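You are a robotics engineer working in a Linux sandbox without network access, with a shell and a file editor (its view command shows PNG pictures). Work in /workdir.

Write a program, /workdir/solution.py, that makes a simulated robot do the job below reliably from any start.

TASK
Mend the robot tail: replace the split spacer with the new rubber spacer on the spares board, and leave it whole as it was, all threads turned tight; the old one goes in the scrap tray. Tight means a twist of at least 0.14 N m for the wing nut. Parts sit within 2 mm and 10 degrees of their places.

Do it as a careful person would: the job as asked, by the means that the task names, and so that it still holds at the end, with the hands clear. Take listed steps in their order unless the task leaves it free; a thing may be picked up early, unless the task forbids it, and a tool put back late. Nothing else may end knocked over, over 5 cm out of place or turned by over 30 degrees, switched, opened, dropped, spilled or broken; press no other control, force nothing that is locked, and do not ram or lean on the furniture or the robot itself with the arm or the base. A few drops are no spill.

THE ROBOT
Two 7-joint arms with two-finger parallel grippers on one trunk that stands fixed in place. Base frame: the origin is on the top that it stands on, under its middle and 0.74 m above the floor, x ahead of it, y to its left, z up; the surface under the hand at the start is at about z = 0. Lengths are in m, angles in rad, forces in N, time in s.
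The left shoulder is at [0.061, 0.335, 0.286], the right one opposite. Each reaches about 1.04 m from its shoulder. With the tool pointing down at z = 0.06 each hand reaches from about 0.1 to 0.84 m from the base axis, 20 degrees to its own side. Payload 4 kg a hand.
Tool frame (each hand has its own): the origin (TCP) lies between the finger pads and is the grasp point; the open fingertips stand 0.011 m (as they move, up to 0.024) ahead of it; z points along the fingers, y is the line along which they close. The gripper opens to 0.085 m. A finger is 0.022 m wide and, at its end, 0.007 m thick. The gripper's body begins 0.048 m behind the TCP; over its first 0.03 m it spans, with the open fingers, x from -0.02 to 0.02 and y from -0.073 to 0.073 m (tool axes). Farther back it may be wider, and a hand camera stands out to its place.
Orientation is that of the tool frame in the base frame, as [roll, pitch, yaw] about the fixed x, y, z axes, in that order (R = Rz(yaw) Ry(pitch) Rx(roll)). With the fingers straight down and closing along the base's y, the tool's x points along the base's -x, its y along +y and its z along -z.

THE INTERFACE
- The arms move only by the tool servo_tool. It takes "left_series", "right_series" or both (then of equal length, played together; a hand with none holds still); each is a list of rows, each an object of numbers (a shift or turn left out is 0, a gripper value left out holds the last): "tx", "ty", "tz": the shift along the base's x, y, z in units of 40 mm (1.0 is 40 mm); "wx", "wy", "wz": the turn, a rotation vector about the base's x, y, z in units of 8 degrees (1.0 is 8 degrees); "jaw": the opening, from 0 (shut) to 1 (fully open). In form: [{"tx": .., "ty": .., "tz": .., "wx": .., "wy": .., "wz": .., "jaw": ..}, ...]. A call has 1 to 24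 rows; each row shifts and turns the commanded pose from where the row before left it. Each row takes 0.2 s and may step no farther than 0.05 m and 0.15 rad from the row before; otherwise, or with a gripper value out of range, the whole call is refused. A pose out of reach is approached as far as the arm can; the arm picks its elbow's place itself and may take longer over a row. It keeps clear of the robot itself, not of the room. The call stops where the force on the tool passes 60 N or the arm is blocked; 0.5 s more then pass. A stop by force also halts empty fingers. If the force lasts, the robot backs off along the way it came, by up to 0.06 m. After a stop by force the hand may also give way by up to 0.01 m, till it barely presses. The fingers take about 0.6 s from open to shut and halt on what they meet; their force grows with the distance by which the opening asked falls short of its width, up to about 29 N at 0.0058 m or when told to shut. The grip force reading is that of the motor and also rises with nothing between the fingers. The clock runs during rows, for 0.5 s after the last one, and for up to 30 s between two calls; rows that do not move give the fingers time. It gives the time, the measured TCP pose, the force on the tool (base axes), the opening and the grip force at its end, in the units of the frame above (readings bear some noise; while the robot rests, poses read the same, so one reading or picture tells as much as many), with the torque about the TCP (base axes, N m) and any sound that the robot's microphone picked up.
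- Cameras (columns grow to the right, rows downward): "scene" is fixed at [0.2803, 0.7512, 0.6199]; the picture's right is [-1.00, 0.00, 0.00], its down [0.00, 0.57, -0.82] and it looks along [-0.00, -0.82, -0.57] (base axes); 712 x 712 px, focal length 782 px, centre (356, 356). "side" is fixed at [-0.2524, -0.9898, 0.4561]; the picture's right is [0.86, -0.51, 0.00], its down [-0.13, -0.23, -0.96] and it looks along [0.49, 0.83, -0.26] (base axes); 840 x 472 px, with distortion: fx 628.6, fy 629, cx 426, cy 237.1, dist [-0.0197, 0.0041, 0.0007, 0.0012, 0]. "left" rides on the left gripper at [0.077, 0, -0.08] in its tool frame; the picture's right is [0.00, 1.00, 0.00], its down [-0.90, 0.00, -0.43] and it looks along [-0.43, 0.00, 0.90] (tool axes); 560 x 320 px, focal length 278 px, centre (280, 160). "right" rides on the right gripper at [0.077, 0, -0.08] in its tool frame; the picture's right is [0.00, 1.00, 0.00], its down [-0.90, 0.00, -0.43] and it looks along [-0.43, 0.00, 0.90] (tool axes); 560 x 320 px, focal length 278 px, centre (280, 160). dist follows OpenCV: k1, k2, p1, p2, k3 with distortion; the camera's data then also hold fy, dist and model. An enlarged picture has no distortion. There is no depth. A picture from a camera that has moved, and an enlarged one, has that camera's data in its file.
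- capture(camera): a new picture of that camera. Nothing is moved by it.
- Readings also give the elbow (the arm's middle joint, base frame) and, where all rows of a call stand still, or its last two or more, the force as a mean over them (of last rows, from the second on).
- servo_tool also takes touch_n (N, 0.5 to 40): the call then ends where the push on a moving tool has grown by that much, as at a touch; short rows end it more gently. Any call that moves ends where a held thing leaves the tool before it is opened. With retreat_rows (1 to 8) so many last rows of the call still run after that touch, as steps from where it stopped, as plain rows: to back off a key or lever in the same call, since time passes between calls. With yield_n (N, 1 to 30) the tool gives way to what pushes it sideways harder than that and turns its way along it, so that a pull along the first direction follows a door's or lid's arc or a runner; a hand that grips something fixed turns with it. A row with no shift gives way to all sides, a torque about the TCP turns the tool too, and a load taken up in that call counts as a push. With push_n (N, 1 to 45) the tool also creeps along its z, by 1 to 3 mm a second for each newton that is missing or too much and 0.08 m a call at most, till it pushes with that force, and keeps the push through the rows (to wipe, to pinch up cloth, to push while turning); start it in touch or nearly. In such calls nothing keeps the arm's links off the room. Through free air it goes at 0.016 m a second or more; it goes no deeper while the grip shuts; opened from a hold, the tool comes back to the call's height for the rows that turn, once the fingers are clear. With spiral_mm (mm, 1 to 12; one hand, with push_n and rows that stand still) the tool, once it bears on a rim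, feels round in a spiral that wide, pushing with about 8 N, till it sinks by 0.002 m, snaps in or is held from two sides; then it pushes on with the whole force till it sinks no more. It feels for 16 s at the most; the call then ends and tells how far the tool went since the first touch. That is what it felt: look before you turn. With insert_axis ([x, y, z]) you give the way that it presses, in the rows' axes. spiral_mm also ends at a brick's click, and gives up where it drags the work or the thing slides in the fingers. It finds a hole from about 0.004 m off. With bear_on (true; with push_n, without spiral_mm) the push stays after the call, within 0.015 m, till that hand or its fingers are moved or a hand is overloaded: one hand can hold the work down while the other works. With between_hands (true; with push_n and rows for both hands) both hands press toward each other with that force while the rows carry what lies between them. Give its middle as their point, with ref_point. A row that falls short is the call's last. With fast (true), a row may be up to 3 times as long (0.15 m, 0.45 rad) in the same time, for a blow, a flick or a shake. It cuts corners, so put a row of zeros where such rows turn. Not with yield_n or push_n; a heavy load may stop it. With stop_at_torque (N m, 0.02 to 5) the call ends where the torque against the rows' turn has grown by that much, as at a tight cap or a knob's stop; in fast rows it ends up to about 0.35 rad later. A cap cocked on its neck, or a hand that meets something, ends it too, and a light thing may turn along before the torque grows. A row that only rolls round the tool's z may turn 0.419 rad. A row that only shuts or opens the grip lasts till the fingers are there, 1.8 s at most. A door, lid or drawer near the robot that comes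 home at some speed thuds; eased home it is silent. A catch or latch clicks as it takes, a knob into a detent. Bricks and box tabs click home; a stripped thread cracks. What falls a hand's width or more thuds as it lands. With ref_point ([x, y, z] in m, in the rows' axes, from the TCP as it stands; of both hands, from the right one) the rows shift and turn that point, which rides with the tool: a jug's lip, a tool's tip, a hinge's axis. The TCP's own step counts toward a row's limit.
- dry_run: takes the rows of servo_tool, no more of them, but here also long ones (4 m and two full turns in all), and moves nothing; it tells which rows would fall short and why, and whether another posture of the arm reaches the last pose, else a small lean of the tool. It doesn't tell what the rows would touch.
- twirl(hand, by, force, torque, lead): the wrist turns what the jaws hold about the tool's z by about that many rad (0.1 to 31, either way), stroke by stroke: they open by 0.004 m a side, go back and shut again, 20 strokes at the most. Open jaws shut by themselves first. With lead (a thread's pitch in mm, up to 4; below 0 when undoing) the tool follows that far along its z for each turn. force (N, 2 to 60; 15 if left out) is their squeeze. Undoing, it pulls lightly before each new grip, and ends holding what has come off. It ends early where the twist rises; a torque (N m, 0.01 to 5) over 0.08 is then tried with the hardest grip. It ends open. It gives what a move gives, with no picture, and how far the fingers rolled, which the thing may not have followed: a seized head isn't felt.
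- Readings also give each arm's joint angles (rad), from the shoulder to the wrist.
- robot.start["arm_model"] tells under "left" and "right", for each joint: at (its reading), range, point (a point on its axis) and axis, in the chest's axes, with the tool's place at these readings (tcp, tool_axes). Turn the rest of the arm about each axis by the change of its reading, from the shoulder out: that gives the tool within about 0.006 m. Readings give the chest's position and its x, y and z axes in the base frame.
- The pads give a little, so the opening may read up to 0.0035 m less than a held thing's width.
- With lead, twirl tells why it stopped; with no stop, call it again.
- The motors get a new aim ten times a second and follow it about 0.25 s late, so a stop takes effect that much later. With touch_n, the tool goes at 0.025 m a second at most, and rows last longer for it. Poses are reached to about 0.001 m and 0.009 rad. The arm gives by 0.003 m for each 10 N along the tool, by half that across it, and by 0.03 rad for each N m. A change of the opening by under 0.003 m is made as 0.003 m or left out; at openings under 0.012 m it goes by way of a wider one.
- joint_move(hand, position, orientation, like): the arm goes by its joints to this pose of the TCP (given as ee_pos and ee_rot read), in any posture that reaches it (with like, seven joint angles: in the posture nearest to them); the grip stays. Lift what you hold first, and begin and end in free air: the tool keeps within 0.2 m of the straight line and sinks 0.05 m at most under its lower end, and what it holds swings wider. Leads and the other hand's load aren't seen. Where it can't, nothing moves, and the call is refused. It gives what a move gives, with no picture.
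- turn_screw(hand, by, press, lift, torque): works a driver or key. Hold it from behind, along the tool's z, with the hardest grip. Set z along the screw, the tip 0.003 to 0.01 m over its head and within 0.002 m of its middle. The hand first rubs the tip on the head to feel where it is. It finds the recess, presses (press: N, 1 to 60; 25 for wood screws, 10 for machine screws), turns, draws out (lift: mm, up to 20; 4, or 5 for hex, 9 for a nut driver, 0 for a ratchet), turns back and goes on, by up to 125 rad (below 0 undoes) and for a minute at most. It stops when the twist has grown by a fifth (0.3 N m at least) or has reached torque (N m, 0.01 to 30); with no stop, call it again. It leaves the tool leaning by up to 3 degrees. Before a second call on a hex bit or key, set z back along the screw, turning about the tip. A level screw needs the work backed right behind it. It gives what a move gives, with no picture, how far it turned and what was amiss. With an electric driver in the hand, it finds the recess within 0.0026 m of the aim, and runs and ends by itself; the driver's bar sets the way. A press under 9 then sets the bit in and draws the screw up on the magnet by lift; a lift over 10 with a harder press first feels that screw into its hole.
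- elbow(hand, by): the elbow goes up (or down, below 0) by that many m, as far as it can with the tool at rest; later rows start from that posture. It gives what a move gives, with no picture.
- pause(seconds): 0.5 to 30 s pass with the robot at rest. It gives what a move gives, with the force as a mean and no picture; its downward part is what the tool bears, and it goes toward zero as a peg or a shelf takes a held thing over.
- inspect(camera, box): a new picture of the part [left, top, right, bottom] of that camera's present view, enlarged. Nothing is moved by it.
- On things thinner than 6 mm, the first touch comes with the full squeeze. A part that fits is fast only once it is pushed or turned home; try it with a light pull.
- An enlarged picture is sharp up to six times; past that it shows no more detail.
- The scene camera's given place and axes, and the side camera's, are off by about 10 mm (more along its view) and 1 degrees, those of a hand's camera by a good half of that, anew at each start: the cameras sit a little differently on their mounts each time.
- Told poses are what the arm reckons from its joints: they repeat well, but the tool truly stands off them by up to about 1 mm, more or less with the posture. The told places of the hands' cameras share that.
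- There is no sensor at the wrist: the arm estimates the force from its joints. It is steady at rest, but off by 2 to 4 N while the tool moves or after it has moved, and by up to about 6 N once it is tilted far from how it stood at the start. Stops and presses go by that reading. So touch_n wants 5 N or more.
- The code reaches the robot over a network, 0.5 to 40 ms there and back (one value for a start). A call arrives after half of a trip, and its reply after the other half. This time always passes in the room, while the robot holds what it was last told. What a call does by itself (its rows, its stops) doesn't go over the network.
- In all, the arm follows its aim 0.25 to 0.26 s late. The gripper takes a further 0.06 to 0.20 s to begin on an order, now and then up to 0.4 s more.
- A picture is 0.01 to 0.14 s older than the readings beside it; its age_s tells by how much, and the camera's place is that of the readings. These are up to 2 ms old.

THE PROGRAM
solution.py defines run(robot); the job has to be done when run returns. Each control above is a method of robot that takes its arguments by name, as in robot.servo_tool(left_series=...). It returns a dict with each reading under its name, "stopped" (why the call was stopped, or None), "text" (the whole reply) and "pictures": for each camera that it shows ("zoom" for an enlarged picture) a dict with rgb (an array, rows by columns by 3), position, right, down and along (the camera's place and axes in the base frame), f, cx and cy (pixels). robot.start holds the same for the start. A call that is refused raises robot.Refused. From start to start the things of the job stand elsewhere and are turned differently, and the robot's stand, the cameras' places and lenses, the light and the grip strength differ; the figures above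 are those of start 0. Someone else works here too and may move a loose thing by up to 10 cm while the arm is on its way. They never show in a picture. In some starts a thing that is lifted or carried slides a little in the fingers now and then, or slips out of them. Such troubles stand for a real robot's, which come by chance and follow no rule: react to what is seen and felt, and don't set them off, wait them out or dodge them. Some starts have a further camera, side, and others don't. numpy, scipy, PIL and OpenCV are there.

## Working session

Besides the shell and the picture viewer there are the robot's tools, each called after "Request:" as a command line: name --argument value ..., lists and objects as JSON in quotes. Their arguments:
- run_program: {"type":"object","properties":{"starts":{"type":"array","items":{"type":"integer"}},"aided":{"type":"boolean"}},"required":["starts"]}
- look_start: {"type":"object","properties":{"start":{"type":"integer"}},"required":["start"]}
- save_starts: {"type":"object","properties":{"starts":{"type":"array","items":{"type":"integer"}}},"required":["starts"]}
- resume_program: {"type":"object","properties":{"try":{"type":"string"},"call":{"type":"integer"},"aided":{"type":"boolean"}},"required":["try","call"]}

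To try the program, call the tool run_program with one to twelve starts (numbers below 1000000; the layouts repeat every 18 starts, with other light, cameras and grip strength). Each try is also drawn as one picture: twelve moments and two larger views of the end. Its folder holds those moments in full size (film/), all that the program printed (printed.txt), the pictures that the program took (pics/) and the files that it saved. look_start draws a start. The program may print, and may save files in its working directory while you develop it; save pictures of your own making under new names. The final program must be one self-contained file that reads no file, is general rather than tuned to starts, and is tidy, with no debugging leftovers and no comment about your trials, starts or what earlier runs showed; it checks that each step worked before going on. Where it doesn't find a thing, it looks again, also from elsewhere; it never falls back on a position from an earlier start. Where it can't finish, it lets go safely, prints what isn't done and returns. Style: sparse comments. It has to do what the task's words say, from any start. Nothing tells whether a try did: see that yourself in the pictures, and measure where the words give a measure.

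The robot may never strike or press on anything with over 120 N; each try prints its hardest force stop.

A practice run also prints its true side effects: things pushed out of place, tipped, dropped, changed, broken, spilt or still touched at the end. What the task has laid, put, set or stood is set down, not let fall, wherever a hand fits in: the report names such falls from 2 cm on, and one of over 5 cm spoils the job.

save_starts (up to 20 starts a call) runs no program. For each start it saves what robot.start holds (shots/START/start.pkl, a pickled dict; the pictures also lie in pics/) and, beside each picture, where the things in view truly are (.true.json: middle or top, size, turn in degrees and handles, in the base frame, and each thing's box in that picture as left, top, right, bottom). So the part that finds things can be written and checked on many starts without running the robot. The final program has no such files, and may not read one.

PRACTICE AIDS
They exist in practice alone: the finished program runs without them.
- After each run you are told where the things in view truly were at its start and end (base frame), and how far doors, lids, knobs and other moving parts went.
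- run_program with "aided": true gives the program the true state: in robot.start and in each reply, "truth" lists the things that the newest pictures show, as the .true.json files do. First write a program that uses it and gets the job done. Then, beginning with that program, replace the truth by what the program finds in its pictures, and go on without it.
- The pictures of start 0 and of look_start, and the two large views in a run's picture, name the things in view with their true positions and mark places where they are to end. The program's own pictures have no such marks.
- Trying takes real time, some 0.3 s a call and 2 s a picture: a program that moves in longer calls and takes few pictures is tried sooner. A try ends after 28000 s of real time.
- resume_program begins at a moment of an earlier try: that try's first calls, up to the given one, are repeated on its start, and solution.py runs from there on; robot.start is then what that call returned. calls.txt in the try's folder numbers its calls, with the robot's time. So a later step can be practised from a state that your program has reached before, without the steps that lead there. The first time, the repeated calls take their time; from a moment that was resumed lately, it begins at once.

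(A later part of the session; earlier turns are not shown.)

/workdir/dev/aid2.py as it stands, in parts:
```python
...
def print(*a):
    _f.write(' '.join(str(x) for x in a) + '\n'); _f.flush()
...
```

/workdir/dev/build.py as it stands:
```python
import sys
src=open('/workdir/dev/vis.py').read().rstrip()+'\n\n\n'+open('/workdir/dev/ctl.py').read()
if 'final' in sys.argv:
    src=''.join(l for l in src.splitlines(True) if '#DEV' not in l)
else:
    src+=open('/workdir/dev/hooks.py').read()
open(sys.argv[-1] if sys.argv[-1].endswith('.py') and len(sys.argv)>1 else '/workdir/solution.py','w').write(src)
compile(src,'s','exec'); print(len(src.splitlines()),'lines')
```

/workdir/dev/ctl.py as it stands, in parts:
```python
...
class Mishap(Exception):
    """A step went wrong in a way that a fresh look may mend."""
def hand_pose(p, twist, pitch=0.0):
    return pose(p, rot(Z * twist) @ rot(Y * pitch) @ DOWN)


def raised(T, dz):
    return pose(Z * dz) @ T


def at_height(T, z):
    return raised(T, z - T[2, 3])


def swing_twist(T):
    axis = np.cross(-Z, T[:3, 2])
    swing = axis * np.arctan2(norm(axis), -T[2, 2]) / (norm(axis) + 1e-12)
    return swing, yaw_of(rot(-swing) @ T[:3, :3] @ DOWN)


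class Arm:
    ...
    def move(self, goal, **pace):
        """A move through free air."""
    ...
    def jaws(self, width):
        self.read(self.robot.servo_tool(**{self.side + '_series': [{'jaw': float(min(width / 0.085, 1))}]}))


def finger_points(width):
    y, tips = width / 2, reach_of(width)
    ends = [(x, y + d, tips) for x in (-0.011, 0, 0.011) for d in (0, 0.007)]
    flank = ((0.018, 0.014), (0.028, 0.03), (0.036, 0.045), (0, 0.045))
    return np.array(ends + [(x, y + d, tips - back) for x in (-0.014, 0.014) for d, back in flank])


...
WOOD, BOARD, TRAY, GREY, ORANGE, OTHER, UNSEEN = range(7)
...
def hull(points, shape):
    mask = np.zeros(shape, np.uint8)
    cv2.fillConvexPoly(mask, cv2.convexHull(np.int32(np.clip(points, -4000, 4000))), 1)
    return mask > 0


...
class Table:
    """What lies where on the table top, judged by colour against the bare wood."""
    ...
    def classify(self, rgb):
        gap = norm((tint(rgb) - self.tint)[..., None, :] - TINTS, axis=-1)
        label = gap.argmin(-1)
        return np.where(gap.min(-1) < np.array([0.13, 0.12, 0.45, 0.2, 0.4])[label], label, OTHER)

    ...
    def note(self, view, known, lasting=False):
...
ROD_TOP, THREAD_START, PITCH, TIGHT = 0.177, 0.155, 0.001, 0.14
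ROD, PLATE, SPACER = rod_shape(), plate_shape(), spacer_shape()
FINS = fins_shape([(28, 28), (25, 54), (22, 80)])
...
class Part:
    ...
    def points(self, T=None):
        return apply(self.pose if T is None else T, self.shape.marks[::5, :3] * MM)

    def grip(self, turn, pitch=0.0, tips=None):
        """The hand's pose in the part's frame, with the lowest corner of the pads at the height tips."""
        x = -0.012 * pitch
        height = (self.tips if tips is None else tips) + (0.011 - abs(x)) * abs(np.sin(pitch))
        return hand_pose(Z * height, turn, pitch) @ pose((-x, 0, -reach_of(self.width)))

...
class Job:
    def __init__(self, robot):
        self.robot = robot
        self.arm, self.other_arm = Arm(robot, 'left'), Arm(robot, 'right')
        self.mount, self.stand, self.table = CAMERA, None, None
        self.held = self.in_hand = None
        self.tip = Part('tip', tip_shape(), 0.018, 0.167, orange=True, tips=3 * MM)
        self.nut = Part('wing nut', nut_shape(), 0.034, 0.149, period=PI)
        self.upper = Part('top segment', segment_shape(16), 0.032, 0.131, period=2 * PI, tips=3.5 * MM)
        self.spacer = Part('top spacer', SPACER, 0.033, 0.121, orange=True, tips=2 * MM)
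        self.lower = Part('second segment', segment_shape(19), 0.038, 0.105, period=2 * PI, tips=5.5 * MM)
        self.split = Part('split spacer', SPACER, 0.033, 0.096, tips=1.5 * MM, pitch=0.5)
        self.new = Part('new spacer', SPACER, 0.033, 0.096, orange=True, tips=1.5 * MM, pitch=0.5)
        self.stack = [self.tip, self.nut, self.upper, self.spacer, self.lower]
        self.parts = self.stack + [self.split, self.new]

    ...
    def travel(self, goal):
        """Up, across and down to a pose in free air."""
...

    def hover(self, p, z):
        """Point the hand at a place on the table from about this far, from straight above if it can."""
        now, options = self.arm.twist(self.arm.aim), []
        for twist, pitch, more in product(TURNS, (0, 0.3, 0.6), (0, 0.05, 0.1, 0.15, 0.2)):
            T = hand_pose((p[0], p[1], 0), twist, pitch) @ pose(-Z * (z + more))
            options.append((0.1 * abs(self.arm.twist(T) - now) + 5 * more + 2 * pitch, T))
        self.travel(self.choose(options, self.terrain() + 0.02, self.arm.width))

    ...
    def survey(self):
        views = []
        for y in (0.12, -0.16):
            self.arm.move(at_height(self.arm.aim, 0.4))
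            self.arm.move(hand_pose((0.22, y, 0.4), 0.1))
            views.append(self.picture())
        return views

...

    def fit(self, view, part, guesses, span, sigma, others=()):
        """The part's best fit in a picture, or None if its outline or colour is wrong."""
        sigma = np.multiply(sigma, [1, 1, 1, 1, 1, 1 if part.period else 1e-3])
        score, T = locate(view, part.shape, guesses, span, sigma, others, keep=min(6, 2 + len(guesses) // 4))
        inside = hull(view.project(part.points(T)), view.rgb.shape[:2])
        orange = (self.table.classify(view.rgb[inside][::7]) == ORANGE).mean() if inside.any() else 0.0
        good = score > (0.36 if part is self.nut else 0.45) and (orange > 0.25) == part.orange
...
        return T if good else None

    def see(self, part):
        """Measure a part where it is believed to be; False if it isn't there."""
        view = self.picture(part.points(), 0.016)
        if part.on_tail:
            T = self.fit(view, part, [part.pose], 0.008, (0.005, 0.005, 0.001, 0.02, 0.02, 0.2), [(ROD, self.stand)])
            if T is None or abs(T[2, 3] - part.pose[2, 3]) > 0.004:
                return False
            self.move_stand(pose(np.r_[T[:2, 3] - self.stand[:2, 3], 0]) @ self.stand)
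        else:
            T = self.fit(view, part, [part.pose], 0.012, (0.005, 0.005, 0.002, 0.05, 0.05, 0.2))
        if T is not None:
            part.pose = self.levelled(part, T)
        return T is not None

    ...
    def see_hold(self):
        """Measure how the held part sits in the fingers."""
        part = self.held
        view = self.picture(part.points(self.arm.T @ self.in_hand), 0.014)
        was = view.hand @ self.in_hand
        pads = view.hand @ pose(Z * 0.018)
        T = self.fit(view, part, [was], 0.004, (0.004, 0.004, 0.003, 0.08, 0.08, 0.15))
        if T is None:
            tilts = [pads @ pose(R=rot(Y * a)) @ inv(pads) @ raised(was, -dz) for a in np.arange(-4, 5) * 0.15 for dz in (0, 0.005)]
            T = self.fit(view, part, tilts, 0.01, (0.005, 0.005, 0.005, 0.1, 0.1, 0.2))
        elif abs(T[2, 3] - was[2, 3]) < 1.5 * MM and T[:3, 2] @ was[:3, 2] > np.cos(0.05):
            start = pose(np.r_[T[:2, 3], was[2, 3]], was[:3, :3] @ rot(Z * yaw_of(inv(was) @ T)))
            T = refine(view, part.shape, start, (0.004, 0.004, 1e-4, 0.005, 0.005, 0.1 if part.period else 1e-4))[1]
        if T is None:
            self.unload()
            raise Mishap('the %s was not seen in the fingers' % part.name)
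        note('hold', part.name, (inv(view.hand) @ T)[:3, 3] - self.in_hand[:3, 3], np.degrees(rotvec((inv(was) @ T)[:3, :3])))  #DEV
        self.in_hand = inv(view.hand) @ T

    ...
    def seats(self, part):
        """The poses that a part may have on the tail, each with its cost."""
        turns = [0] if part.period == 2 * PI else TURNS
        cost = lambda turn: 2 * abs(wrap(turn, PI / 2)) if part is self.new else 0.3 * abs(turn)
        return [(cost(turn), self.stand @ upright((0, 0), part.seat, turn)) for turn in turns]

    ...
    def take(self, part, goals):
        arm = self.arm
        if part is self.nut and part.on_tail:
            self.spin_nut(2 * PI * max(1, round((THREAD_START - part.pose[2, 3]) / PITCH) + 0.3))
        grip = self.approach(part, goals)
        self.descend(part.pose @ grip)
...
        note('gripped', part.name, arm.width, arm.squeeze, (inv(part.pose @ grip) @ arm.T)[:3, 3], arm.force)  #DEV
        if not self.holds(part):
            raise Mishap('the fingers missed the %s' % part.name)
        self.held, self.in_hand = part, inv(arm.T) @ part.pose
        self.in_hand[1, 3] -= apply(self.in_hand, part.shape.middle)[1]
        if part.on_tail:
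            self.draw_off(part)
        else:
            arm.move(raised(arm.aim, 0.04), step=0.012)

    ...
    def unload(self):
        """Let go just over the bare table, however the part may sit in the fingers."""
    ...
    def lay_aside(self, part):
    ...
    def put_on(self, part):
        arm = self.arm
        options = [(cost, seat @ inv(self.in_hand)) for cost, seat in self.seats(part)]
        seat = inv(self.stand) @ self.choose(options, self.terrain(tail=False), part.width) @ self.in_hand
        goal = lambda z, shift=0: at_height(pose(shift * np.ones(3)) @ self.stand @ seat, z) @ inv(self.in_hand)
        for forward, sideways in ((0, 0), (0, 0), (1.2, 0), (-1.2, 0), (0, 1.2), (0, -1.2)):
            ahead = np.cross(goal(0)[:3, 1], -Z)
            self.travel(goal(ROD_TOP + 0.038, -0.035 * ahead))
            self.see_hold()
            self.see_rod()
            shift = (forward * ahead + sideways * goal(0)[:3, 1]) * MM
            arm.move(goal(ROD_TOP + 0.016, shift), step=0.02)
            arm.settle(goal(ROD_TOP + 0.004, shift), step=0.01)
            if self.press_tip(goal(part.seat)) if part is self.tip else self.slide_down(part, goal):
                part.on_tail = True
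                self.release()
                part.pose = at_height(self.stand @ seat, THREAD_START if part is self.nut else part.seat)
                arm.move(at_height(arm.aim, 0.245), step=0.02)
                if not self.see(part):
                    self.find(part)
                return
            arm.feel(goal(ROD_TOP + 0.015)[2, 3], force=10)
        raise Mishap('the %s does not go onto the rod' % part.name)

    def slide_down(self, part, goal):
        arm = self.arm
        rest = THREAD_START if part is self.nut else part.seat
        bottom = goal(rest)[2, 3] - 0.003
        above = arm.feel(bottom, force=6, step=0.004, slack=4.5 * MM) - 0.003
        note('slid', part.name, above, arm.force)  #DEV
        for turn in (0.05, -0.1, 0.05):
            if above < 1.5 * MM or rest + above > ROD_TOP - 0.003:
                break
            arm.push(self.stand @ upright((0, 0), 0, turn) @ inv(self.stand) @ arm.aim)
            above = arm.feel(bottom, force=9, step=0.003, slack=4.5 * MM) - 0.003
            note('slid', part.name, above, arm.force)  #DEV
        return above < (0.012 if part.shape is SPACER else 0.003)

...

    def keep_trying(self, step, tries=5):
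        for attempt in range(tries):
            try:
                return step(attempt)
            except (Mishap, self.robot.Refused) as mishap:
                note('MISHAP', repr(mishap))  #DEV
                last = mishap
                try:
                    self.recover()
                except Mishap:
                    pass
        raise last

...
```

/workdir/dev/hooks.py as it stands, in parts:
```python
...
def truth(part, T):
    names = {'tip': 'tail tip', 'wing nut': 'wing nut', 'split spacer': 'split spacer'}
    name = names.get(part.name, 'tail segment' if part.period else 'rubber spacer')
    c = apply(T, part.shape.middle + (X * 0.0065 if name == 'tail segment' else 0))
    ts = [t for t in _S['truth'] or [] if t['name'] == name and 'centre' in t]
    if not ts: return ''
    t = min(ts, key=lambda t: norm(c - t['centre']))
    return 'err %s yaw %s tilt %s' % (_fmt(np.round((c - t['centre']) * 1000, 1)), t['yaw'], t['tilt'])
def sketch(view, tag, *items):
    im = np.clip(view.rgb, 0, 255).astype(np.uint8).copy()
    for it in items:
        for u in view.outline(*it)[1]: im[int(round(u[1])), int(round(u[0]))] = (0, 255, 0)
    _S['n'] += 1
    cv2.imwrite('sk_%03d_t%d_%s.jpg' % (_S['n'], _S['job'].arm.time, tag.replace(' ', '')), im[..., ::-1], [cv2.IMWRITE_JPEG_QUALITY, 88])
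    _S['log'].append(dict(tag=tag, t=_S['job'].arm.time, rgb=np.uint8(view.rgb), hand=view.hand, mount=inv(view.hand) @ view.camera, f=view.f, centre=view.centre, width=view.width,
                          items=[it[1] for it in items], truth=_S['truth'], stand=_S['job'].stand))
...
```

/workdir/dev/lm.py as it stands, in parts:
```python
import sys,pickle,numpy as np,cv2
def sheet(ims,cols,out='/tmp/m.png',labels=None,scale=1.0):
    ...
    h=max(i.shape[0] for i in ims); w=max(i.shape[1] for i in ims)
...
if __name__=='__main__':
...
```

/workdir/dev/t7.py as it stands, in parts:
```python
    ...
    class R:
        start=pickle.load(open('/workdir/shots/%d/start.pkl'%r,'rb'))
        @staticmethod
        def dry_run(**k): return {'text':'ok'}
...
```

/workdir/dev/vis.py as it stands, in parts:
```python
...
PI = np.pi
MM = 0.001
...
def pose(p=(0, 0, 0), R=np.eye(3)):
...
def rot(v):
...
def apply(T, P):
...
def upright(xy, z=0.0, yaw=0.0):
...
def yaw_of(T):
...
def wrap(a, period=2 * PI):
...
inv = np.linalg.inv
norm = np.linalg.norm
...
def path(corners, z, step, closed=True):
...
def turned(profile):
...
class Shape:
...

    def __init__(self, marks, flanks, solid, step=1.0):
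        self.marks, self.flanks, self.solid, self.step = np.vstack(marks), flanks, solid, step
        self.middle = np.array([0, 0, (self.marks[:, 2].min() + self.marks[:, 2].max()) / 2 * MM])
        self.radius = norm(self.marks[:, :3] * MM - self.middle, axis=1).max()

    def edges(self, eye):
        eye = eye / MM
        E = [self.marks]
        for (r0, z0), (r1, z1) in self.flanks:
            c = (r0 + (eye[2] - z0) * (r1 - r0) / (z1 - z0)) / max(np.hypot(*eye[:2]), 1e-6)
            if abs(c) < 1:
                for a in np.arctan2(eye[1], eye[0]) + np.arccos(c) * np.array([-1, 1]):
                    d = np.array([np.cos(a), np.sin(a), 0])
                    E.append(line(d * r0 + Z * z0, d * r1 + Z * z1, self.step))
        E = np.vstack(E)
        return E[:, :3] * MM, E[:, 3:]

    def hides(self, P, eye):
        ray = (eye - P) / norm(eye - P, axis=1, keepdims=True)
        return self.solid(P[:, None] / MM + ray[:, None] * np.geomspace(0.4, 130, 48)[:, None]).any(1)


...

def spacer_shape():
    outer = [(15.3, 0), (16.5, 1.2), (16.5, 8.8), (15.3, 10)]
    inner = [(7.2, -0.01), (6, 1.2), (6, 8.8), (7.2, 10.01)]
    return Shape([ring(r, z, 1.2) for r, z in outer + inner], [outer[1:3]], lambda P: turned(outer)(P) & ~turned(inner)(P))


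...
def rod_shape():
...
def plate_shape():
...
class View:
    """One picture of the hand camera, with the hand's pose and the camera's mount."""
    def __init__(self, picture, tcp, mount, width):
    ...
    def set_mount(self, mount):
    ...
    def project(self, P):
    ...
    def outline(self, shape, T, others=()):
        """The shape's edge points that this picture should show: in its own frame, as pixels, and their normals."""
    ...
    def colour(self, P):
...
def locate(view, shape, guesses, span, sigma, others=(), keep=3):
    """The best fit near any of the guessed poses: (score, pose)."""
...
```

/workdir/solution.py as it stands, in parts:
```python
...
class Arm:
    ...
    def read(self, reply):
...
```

View /tmp/m.png

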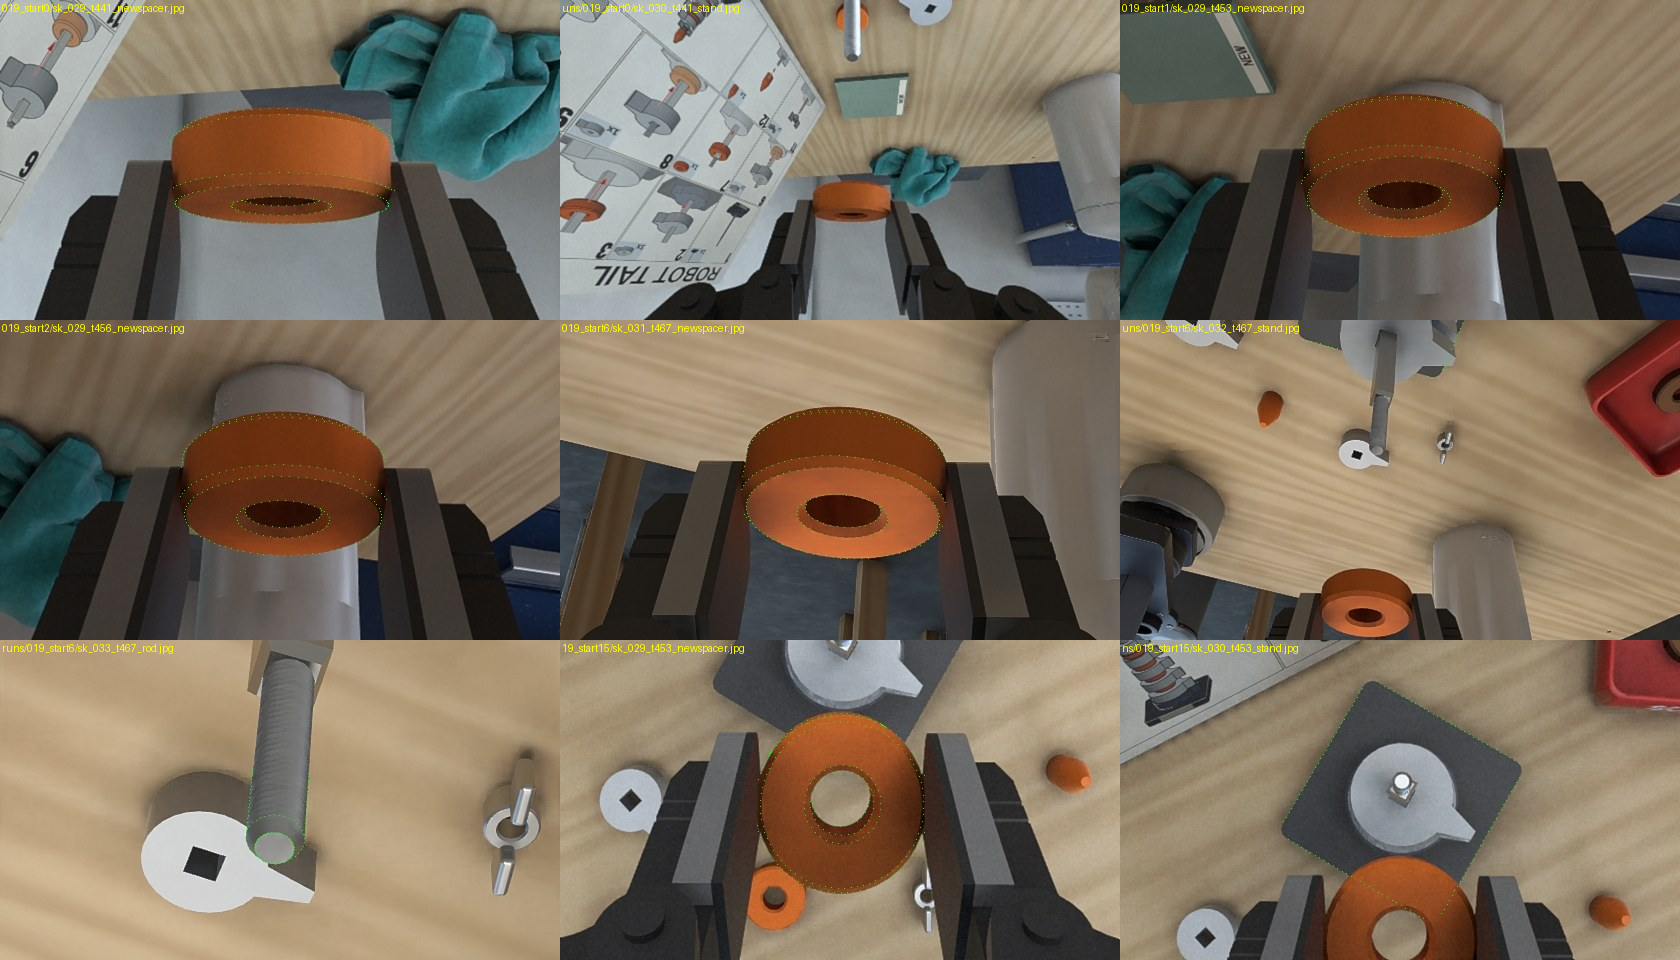

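```bash
cd /workdir; python3 - <<'EOF'
v=open('dev/vis.py').read()
v=v.replace("""    def __init__(self, marks, flanks, solid, step=1.0):
        self.marks, self.flanks, self.solid, self.step = np.vstack(marks), flanks, solid, step
""","""    def __init__(self, marks, flanks, solid, step=1.0, stretch=(1, 1, 1)):
        self.marks, self.flanks, self.solid, self.step = np.vstack(marks), flanks, solid, step
        self.unit = np.multiply(stretch, MM)
""")
v=v.replace("        eye = eye / MM\n","        eye = eye / self.unit\n").replace("        return E[:, :3] * MM, E[:, 3:]","        return E[:, :3] * self.unit, E[:, 3:]")
v=v.replace("self.solid(P[:, None] / MM + ray","self.solid(P[:, None] / self.unit + ray")
v=v.replace("def spacer_shape():","def spacer_shape(stretch=(1, 1, 1)):").replace("lambda P: turned(outer)(P) & ~turned(inner)(P))","lambda P: turned(outer)(P) & ~turned(inner)(P), 1.0, stretch)")
open('dev/vis.py','w').write(v)
EOF
python3 dev/build.py
cat > dev/lg.py <<'EOF'
import os,pickle,sys,time,glob
os.chdir('/tmp'); sys.path.insert(0,'/workdir'); sys.path.insert(0,'/workdir/dev')
from solution import *
import solution as S
from lm import sheet
def view(l):
    v=View.__new__(View); v.hand=l['hand']; v.rgb=np.float32(l['rgb']); v.f=l['f']; v.centre=l['centre']; v.size=np.array(v.rgb.shape[1::-1]); v.width=l['width']; v.slopes={}; v.set_mount(l['mount']); return v
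def load(d): return pickle.load(open('/workdir/runs/%s/log.pkl'%d,'rb'))
def draw(v,*items):
    im=np.uint8(v.rgb).copy()
    for it in items:
        for u in v.outline(*it)[1]: im[int(round(u[1])),int(round(u[0]))]=(0,255,0)
    return im
EOF
cat > dev/t8.py <<'EOF'
from lg import *
cases=[]
for s in (0,1,2,3,4,6,7,9,15):
    L=[l for l in load('019_start%d'%s) if l['tag']=='new spacer' and l['width']<0.033][:1]
    for l in L:
        v=view(l); T=l['items'][0]
        c=min([t for t in l['truth'] if t['name']=='rubber spacer'],key=lambda t:norm(T[:3,3]-t['centre']))['centre']
        y=v.hand[:3,1]; T=upright(c,c[2]-0.005,np.arctan2(y[1],y[0])-PI/2)
        best=[]
        for sy in (0.91,0.93,0.95,0.97,1):
            for sx in (0.98,1,1.02,1.04):
                sc,U=locate(v,spacer_shape((sx,sy,1)),[T],0.003,(0.003,0.003,0.003,0.05,0.05,1e-4))
                best.append((round(sc,2),sx,sy,np.round((apply(U,Z*0.005)-c)*1000,1).tolist()))
        print(s,l['width'],sorted(best)[::-1][:3])
EOF
python3 dev/t8.py
```

```text
1371 lines
0 0.0308 [(0.73, 1, 0.95, [-0.3, -1.8, 0.4]), (0.72, 1.04, 0.97, [-0.0, -0.1, 0.0]), (0.72, 1.04, 0.95, [-0.3, -1.5, 0.3])]
1 0.0313 [(0.68, 1.02, 0.95, [-0.2, 0.2, 0.1]), (0.68, 1, 0.95, [-0.1, -0.0, 0.2]), (0.67, 1.04, 0.97, [-0.8, 1.9, -0.7])]
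2 0.0312 [(0.7, 1.04, 0.95, [-0.3, 0.9, 0.6]), (0.7, 1.02, 0.95, [-0.2, 0.7, 0.7]), (0.7, 1, 0.95, [-0.2, 0.5, 0.8])]
3 0.0308 [(0.75, 1.04, 0.97, [-0.4, 1.1, -0.6]), (0.74, 1.02, 0.97, [-0.4, 0.9, -0.5]), (0.74, 0.98, 0.95, [-0.7, -1.2, 0.5])]
4 0.032 [(0.68, 1.04, 0.97, [0.2, 0.6, -0.4]), (0.68, 1.02, 0.97, [0.3, 0.4, -0.3]), (0.68, 1, 0.97, [0.3, 0.3, -0.3])]
6 0.0316 [(0.72, 1.04, 0.97, [-1.3, 1.7, -0.8]), (0.71, 1.02, 0.97, [-1.2, 1.5, -0.7]), (0.71, 1, 0.95, [-0.5, -0.5, 0.4])]
7 0.0315 [(0.81, 1.02, 0.97, [-0.7, 1.0, 0.4]), (0.8, 1.04, 0.97, [-0.8, 1.0, 0.3]), (0.8, 1, 0.97, [-0.5, 0.9, 0.5])]
9 0.0305 [(0.67, 1.04, 0.97, [-0.6, 1.7, -0.1]), (0.67, 1.02, 0.97, [-0.5, 1.6, 0.0]), (0.66, 1, 0.97, [-0.3, 1.4, 0.1])]
15 0.0316 [(0.71, 1.04, 1, [-1.2, 0.8, -4.5]), (0.7, 1, 0.97, [-0.4, 0.4, -0.4]), (0.69, 0.98, 0.95, [0.0, 0.2, 1.9])]
```

```bash
cd /workdir; sed -n '/bring tip/,/bring wing/p' runs/019_start11/out.txt | cut -c1-150; sed -n '/bring second/,/bring new/p' runs/019_start11/out.txt | cut -c1-150; grep -h 'hold ' runs/019_start*/out.txt | grep -v 'new spacer' | awk '{print}' | python3 -c "
import sys,re,json
for l in sys.stdin:
    a=[json.loads(x) for x in re.findall(r'\[.*?\]',l)]
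    if max(map(abs,a[0]))>0.001 or max(map(abs,a[1]))>1.5: print(l.strip())"
```

```text
   45 === bring tip lay_aside
   52 fit tip True 0.791 0.9318 [0.292,0.1172,0.1667] [-0.0528,-0.2033] -93.25 err [-0.0,0.2,-0.3] yaw -93.0 tilt 0
   60 gripped tip 0.0175 31.4 [-0.0008,-0.0001,-0.0005] [0.0,-3.1,0.9]
   60    >> ['heard: pop']
   62 drawn True [1.2,0.1,-0.1] , 1.0, 0.0], [0.0, 0.0, 1.0]] heard: pop
   71 fit tip False 0.2147 0.0488 [0.1761,0.0537,0.0508] [-0.3747,-1.9877] -90.02 err [-1.0,5.1,-41.2] yaw -81.0 tilt 2
   71 fit tip False 0.4378 0 [0.1661,0.0516,0.045] [19.2301,-14.1671] -91.79 err [-5.2,-0.6,-48.5] yaw -81.0 tilt 2
   81 MISHAP Mishap('the tip was not seen in the fingers')
   94 candidates [[0.1759,0.0486,0.01]]
   97 fit tip True 0.8229 0.934 [0.177,0.0487,0.0006] [0.0404,-0.1908] 0.0001 err [1.0,-0.3,0.6] yaw -70.0 tilt 0
   97 === bring wing nut lay_aside
  396 === bring second segment lay_aside
  402 fit second segment True 0.6529 0 [0.2923,0.1172,0.1053] [-0.2424,-0.0717] -94.64 err [0.8,-0.3,-0.7] yaw -93.0 tilt 0
  412 gripped second segment 0.038 31.9 [-0.0003,0.0004,-0.0003] [0.5,-1.5,1.2]
  416 drawn True [0.3,-2.7,-1.3]  0.0], [0.0, 1.0, 0.0], [0.0, 0.0, 1.0]]
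  425 fit second segment True 0.6071 0 [0.2241,-0.0836,0.0508] [0.1912,-0.0773] -88.55 err [0.3,-0.1,-0.2] yaw -88.0 tilt 0
  425 hold second segment [-0.0005,0.0001,-0.0001] [-0.138,0.1407,1.422]
  429 set down second segment -0.0006 [0.1,-1.2,1.1]
  432 fit second segment True 0.7603 0 [0.2249,-0.0847,0.0002] [0.0524,0.2141] -89.47 err [-0.1,-1.1,0.2] yaw -90.0 tilt 0
  432 === bring split spacer scrap
  438 fit split spacer True 0.7089 0.0012 [0.2922,0.1173,0.0957] [0.0001,-0.1405] -93.25 err [0.2,0.3,-0.3] yaw -93.0 tilt 0
  448 gripped split spacer 0.032 31.5 [-0.0001,-0.0002,-0.0008] [0.8,-2.7,2.6]
  453 drawn True [1.4,-1.5,-3.2]  0.0], [0.0, 1.0, 0.0], [0.0, 0.0, 1.0]]
  459 tray [0.3204,-0.1182] [0.1109,0.0927] 54.78
  464 fit split spacer True 0.7713 0.0085 [0.3205,-0.1179,0.054] [0.2394,0.931] -95.48 err [0.5,-0.8,-0.0] yaw -95.0 tilt 1
  464 hold split spacer [-0.0003,0.0001,0.0001] [-0.2727,-0.6137,0.0028]
  468 set down split spacer -0.0002 [2.4,-0.8,2.8]
  470 fit split spacer True 0.811 0.0051 [0.3211,-0.1186,0.0042] [-0.1262,-0.1837] -95.46 err [0.1,-0.6,0.2] yaw -95.0 tilt 0
  470 === bring new spacer put_on
367 hold second segment [-0.0,-0.0002,-0.0001] [0.015,0.1535,1.802]
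348 hold top spacer [-0.0,-0.0,-0.002] [-0.0195,0.1895,0.0]
384 hold second segment [0.0001,-0.0,-0.0001] [-0.2759,0.1838,3.9458]
301 hold top segment [-0.001,0.0003,-0.0017] [0.1851,2.5967,-0.0991]
347 hold top spacer [-0.0,-0.0,-0.0042] [0.3056,0.1218,-0.0]
344 hold top spacer [-0.0011,-0.0001,-0.0001] [-0.4434,0.0266,0.0023]
```

```bash
cd /workdir; cat > dev/ed.py <<'EOF'
class Ed:
    def __init__(s,f='/workdir/dev/ctl.py'): s.f=f; s.t=open(f).read()
    def rep(s,a,b,n=1):
        assert s.t.count(a)>=1,('missing',a)
        assert n==0 or s.t.count(a)==n,(a,s.t.count(a))
        s.t=s.t.replace(a,b)
    def cut(s,a,b,new):
        assert s.t.count(a)==1,(a,s.t.count(a))
        i=s.t.index(a); j=s.t.index(b,i+1); s.t=s.t[:i]+new+s.t[j:]
    def save(s): open(s.f,'w').write(s.t)
EOF
cat > /tmp/e.py <<'EOF'
import sys; sys.path.insert(0,'/workdir/dev')
from ed import Ed
e=Ed()
e.rep("ROD, PLATE, SPACER = rod_shape(), plate_shape(), spacer_shape()","ROD, PLATE, SPACER, SQUEEZED = rod_shape(), plate_shape(), spacer_shape(), spacer_shape((1.02, 0.96, 1))")
e.rep("0.096, orange=True, tips=1.5 * MM, pitch=0.5)","0.096, orange=True)")
e.cut("    def fit(self, view, part,","    def see(self, part):",'''    def looks_right(self, view, part, score, T, others=()):
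        """Whether a fit has the part's outline and colour."""
        inside = hull(view.project(part.points(T)), view.rgb.shape[:2])
        orange = (self.table.classify(view.rgb[inside][::7]) == ORANGE).mean() if inside.any() else 0.0
        good = score > (0.36 if part is self.nut else 0.45) and (orange > 0.25) == part.orange
        note('fit', part.name, good, score, orange, T[:3, 3], np.degrees(T[:2, 2]), np.degrees(yaw_of(T)), truth(part, T)); sketch(view, part.name, (part.shape, T, others))  #DEV
        return good

    def fit(self, view, part, guesses, span, sigma, others=()):
        """The part's best fit in a picture, or None."""
        score, T = locate(view, part.shape, guesses, span, part.leeway(sigma), others, keep=min(6, 2 + len(guesses) // 4))
        return T if self.looks_right(view, part, score, T, others) else None

''')
e.rep('''    def grip(self, turn,''','''    def leeway(self, sigma):
        return np.multiply(sigma, [1, 1, 1, 1, 1, 1 if self.period else 1e-3])

    def grip(self, turn,''')
e.cut("        pads = view.hand @ pose(Z * 0.018)","        note('hold'",'''        pads = view.hand @ pose(Z * 0.018)
        slid = [pads @ pose(R=rot(Y * a)) @ inv(pads) @ raised(was, dz) for a in np.arange(-3, 4) * 0.17 for dz in (-0.004, 0, 0.005)]
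        fits = []
        for shape in (SPACER, SQUEEZED) if part.shape is SPACER else (part.shape,):
            score, T = locate(view, shape, [was], 0.003, part.leeway((0.004, 0.004, 1e-4, 0.005, 0.005, 0.15)))
            fits.append((score + 0.05, T))
            fits.append(locate(view, shape, slid, 0.008, part.leeway((0.004, 0.004, 0.003, 0.1, 0.1, 0.2)), keep=5))
        score, T = max(fits, key=lambda fit: fit[0])
        note('   fits', np.array([f[0] for f in fits]))  #DEV
        if not self.looks_right(view, part, score, T):
            self.unload()
            raise Mishap('the %s was not seen in the fingers' % part.name)
''')
e.rep("arm.jaws(part.width - 0.0045 if part is self.new else 0)","arm.jaws(part.width - 0.0045 if part.shape is SPACER else 0)")
e.rep('''        self.held, self.in_hand = part, inv(arm.T) @ part.pose
''','''        if not part.period:
            part.pose = part.pose @ upright((0, 0), 0, swing_twist(grip)[1])
        self.held, self.in_hand = part, inv(arm.T) @ part.pose
''')
e.rep("cost = lambda turn: 2 * abs(wrap(turn, PI / 2)) if part is self.new else 0.3 * abs(turn)","cost = lambda turn: 2 * abs(wrap(turn, PI / 2)) if part.shape is SPACER else 0.3 * abs(turn) if part.period else 0")
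e.rep('''            self.travel(goal(ROD_TOP + 0.038, -0.035 * ahead))
            self.see_hold()
''','''            look = goal(ROD_TOP + 0.038, -0.035 * ahead)
            self.travel(look @ pose(R=rot(Y * max(0, -np.arcsin(look[2, 0])))))
            self.see_hold()
            if apply(inv(self.in_hand), finger_points(arm.width))[:, 2].min() < -1.5 * MM:
                self.lay_aside(part)
                raise Mishap('the %s has slid in the fingers' % part.name)
''')
e.rep('''        for turn in (0.05, -0.1, 0.05):
            if above < 1.5 * MM or rest''','''        enough = 0.012 if part.shape is SPACER else 0.003
        for turn in (0.05, -0.1, 0.05):
            if above < enough - 1.5 * MM or rest''')
e.rep("return above < (0.012 if part.shape is SPACER else 0.003)","return above < enough")
e.rep('''            self.arm.move(at_height(self.arm.aim, 0.4))
            self.arm.move(hand_pose((0.22, y, 0.4), 0.1))''','''            self.rise(0.4)
            self.arm.move(hand_pose((0.22, y, 0.4), 0.1))''')
e.rep('''    def hover(self, p, z):''','''    def rise(self, z):
        """Go up to this height, with the hand set upright on the way."""
        aim = self.arm.aim
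        if aim[2, 3] < 0.24:
            self.arm.move(at_height(aim, 0.24), step=0.03)
        self.arm.move(hand_pose(np.r_[aim[:2, 3], z], swing_twist(aim)[1]))

    def hover(self, p, z):''')
e.rep("def keep_trying(self, step, tries=5):","def keep_trying(self, step, tries=8):")
e.save()
EOF
python3 /tmp/e.py; python3 dev/build.py; sed -n '/bring new/,$p' runs/019_start11/out.txt | sed -n 15,22p | cut -c1-150; grep -n 'hold top spacer\|hold top seg\|hold second' runs/019_start*/out.txt | grep -e '-0.002\]' -e '-0.0042' -e 3.9458 -e 2.5967 -e 1.802 | cut -c1-120
```

```text
1392 lines
  552 gripped new spacer 0.0315 8.1 [-0.0006,0.0007,-0.0005] [1.9,-1.9,1.2]
  558 fit new spacer True 0.5483 0.9799 [0.2743,0.1505,0.2135] [2.8789,0.0142] 86.74 err [-0.4,2.5,-1.5] yaw 51.0 tilt 3
  558 hold new spacer [-0.0024,0.0004,0.0024] [2.9095,0.4518,-0.0]
  558 stand 0 [0.0,0.0] -104.7
  573 MISHAP Mishap('the tail has been moved')
  578 fit new spacer True 0.533 0.9838 [0.2767,0.149,0.215] [-0.3425,0.2535] 87.17 err [-1.3,3.1,-1.0] yaw 51.0 tilt 1
  578 hold new spacer [-0.0,-0.0,0.0] [-0.084,0.1168,-0.0001]
  578 stand 0 [0.0,0.0] -104.4
runs/019_start0/out.txt:61:  367 hold second segment [-0.0,-0.0002,-0.0001] [0.015,0.1535,1.802]
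runs/019_start2/out.txt:54:  348 hold top spacer [-0.0,-0.0,-0.002] [-0.0195,0.1895,0.0]
runs/019_start2/out.txt:62:  384 hold second segment [0.0001,-0.0,-0.0001] [-0.2759,0.1838,3.9458]
runs/019_start3/out.txt:45:  301 hold top segment [-0.001,0.0003,-0.0017] [0.1851,2.5967,-0.0991]
runs/019_start7/out.txt:53:  347 hold top spacer [-0.0,-0.0,-0.0042] [0.3056,0.1218,-0.0]
```

```bash
cd /workdir; cat > dev/t9.py <<'EOF'
from lg import *
for s in (2,3,7,15):
    log=load('019_start%d'%s)
    class R: start=pickle.load(open('/workdir/shots/%d/start.pkl'%s,'rb'))
    j=Job(R); j.table=Table([view(l) for l in log if l['tag']=='seek'][:1]); seen=set()
    for l in log:
        p=[p for p in j.parts if p.name==l['tag']]
        if not p or l['width']>p[0].width+0.002 or l['tag'] in seen: continue
        p=p[0]; seen.add(p.name); v=view(l); T=l['items'][0]; S._S['truth']=l['truth']
        if not p.period:
            y=v.hand[:3,1]; T=upright(T[:2,3],T[2,3],np.arctan2(y[1],y[0]))
            if p is j.new:
                c=min([t for t in l['truth'] if t['name']=='rubber spacer'],key=lambda t:norm(T[:3,3]-t['centre']))['centre']; T[:3,3]=np.subtract(c,Z*0.005)
        j.held=p; j.in_hand=inv(v.hand)@T; j.picture=lambda *a:v
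        t=time.time(); j.see_hold(); note('time',time.time()-t)
EOF
python3 dev/t9.py; grep -v ' hold ' /tmp/out.txt | paste - - - | sed 's/  */ /g; s/\[[^]]*\] \[[^]]*\] [^ ]* err/err/' | cut -c1-170
```

```text
 0 fits [0.8507,0.8091]	 0 fit tip True 0.8507 0.8176 err [-0.0,1.2,-1.1] yaw -119.0 tilt 0	 0 time 0.2262
 0 fits [0.687,0.6372]	 0 fit wing nut True 0.687 0 err [0.2,0.7,-0.8] yaw -13.0 tilt 0	 0 time 0.31
 0 fits [0.7456,0.6959]	 0 fit top segment True 0.7456 0 err [0.3,0.7,0.8] yaw -105.0 tilt 1	 0 time 0.2986
 0 fits [0.7766,0.7267,0.5202,0.5864]	 0 fit top spacer True 0.7766 0.9301 err [0.6,0.3,-0.1] yaw -118.0 tilt 0	 0 time 0.4713
 0 fits [0.7094,0.6592]	 0 fit second segment True 0.7094 0 err [0.4,0.4,0.1] yaw -41.0 tilt 1	 0 time 0.2719
 0 fits [0.8584,0.8098,0.6437,0.6906]	 0 fit split spacer True 0.8584 0.0045 err [1.1,-0.4,0.5] yaw -57.0 tilt 0	 0 time 0.5011
 0 fits [0.5245,0.5531,0.4273,0.5178]	 0 fit new spacer True 0.5531 0.9847 err [-1.9,6.0,-1.6] yaw 79.0 tilt 1	 0 time 0.5064
 0 fits [0.8376,0.8019]	 0 fit tip True 0.8376 0.8593 err [-0.8,0.6,-1.3] yaw -59.0 tilt 0	 0 time 0.2134
 0 fits [0.6974,0.649]	 0 fit wing nut True 0.6974 0 err [-0.8,0.4,-0.9] yaw 46.0 tilt 0	 0 time 0.2917
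 0 fits [0.7573,0.7072]	 0 fit top segment True 0.7573 0 err [-0.6,0.0,-0.4] yaw -45.0 tilt 3	 0 time 0.2705
 0 fits [0.7354,0.7145,0.4634,0.5431]	 0 fit top spacer True 0.7354 0.9227 err [0.4,0.1,-0.2] yaw -56.0 tilt 1	 0 time 0.5896
 0 fits [0.5384,0.4923]	 0 fit second segment True 0.5384 0 err [-0.9,0.2,-0.2] yaw -55.0 tilt 2	 0 time 0.2728
 0 fits [0.8382,0.7881,0.6603,0.678]	 0 fit split spacer True 0.8382 0.0027 err [-0.3,-0.7,-0.1] yaw 0.0 tilt 0	 0 time 0.495
 0 fits [0.5102,0.5957,0.4159,0.5551]	 0 fit new spacer True 0.5957 0.9779 err [0.0,4.1,-2.0] yaw -88.0 tilt 1	 0 time 0.4958
 0 fits [0.8235,0.7826]	 0 fit tip True 0.8235 0.8298 err [-1.1,0.7,-0.7] yaw -120.0 tilt 0	 0 time 0.2294
 0 fits [0.6637,0.6109]	 0 fit wing nut True 0.6637 0 err [-0.5,1.0,-0.9] yaw -15.0 tilt 0	 0 time 0.3023
 0 fits [0.8022,0.7527]	 0 fit top segment True 0.8022 0 err [-0.1,0.5,0.1] yaw -104.0 tilt 0	 0 time 0.3003
 0 fits [0.7968,0.7463,0.4972,0.5716]	 0 fit top spacer True 0.7968 0.9272 err [-0.5,0.5,0.1] yaw -75.0 tilt 0	 0 time 0.4918
 0 fits [0.7106,0.6617]	 0 fit second segment True 0.7106 0 err [0.1,-0.1,-0.1] yaw -104.0 tilt 0	 0 time 0.3513
 0 fits [0.7341,0.6874,0.4156,0.3965]	 0 fit split spacer True 0.7341 0.0003 err [-0.2,0.3,-0.1] yaw -93.0 tilt 0	 0 time 0.5147
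 0 fits [0.5869,0.6673,0.3043,0.5987]	 0 fit new spacer True 0.6673 0.969 err [-3.0,2.0,-0.7] yaw -5.0 tilt 1	 0 time 0.5165
 0 fits [0.819,0.7906]	 0 fit tip True 0.819 0.8765 err [-0.6,1.4,-1.2] yaw -150.0 tilt 0	 0 time 0.1951
 0 fits [0.6647,0.6122]	 0 fit wing nut True 0.6647 0 err [0.2,0.6,-1.2] yaw -29.0 tilt 0	 0 time 0.2765
 0 fits [0.7861,0.7369]	 0 fit top segment True 0.7861 0 err [-0.4,0.7,0.2] yaw -165.0 tilt 0	 0 time 0.228
 0 fits [0.7556,0.7136,0.4835,0.5522]	 0 fit top spacer True 0.7556 0.9278 err [-0.3,-0.1,0.0] yaw 165.0 tilt 1	 0 time 0.4353
 0 fits [0.7581,0.7089]	 0 fit second segment True 0.7581 0 err [-0.3,-0.1,0.0] yaw -164.0 tilt 0	 0 time 0.2503
 0 fits [0.7069,0.6612,0.3976,0.4103]	 0 fit split spacer True 0.7069 0.0006 err [-0.3,0.2,0.6] yaw -107.0 tilt 0	 0 time 0.434
 0 fits [0.484,0.5273,0.3578,0.373]	 0 fit new spacer True 0.5273 0.8663 err [-0.8,0.6,-2.0] yaw -139.0 tilt 2	 0 time 0.4837
```

```bash
cd /workdir; sed -i 's/np.arctan2(y\[1\],y\[0\]))/np.arctan2(y[1],y[0])-PI\/2)/; s/for s in (2,3,7,15)/for s in (0,1,2,3,4,6,7,9,15)/' dev/t9.py; python3 dev/t9.py; grep -v ' hold ' /tmp/out.txt | paste - - - | grep 'new sp' | sed 's/  */ /g; s/\[[^]]*\] \[[^]]*\] [^ ]* err/err/' | cut -c1-170
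```

```text
 0 fits [0.5724,0.5431,0.7728,0.7312]	 0 fit new spacer True 0.7728 0.9386 err [-0.2,-0.8,0.2] yaw 0.0 tilt 0	 0 time 0.5684
 0 fits [0.4796,0.537,0.7225,0.6828]	 0 fit new spacer True 0.7225 0.9528 err [-0.4,0.7,-0.1] yaw -126.0 tilt 0	 0 time 0.5206
 0 fits [0.5145,0.561,0.7141,0.6973]	 0 fit new spacer True 0.7141 0.954 err [-0.6,1.9,0.1] yaw 79.0 tilt 1	 0 time 0.4792
 0 fits [0.5085,0.5922,0.7508,0.741]	 0 fit new spacer True 0.7508 0.946 err [-0.6,-0.0,-0.1] yaw -88.0 tilt 1	 0 time 0.5405
 0 fits [0.29,0.5463,0.3612,0.6685]	 0 fit new spacer True 0.6685 0.9628 err [0.7,-0.3,0.0] yaw 31.0 tilt 3	 0 time 0.5445
 0 fits [0.3879,0.5499,0.4555,0.7186]	 0 fit new spacer True 0.7186 0.9626 err [-0.9,0.7,-0.2] yaw 78.0 tilt 3	 0 time 0.5003
 0 fits [0.596,0.666,0.6941,0.7855]	 0 fit new spacer True 0.7855 0.939 err [0.0,0.6,0.8] yaw -5.0 tilt 1	 0 time 0.4945
 0 fits [0.2885,0.5072,0.4039,0.6687]	 0 fit new spacer True 0.6687 0.9453 err [0.2,0.9,0.5] yaw -31.0 tilt 3	 0 time 0.4848
 0 fits [0.4491,0.5225,0.6293,0.6251]	 0 fit new spacer True 0.6293 0.8505 err [-0.4,0.3,-0.1] yaw -139.0 tilt 2	 0 time 0.5193
```

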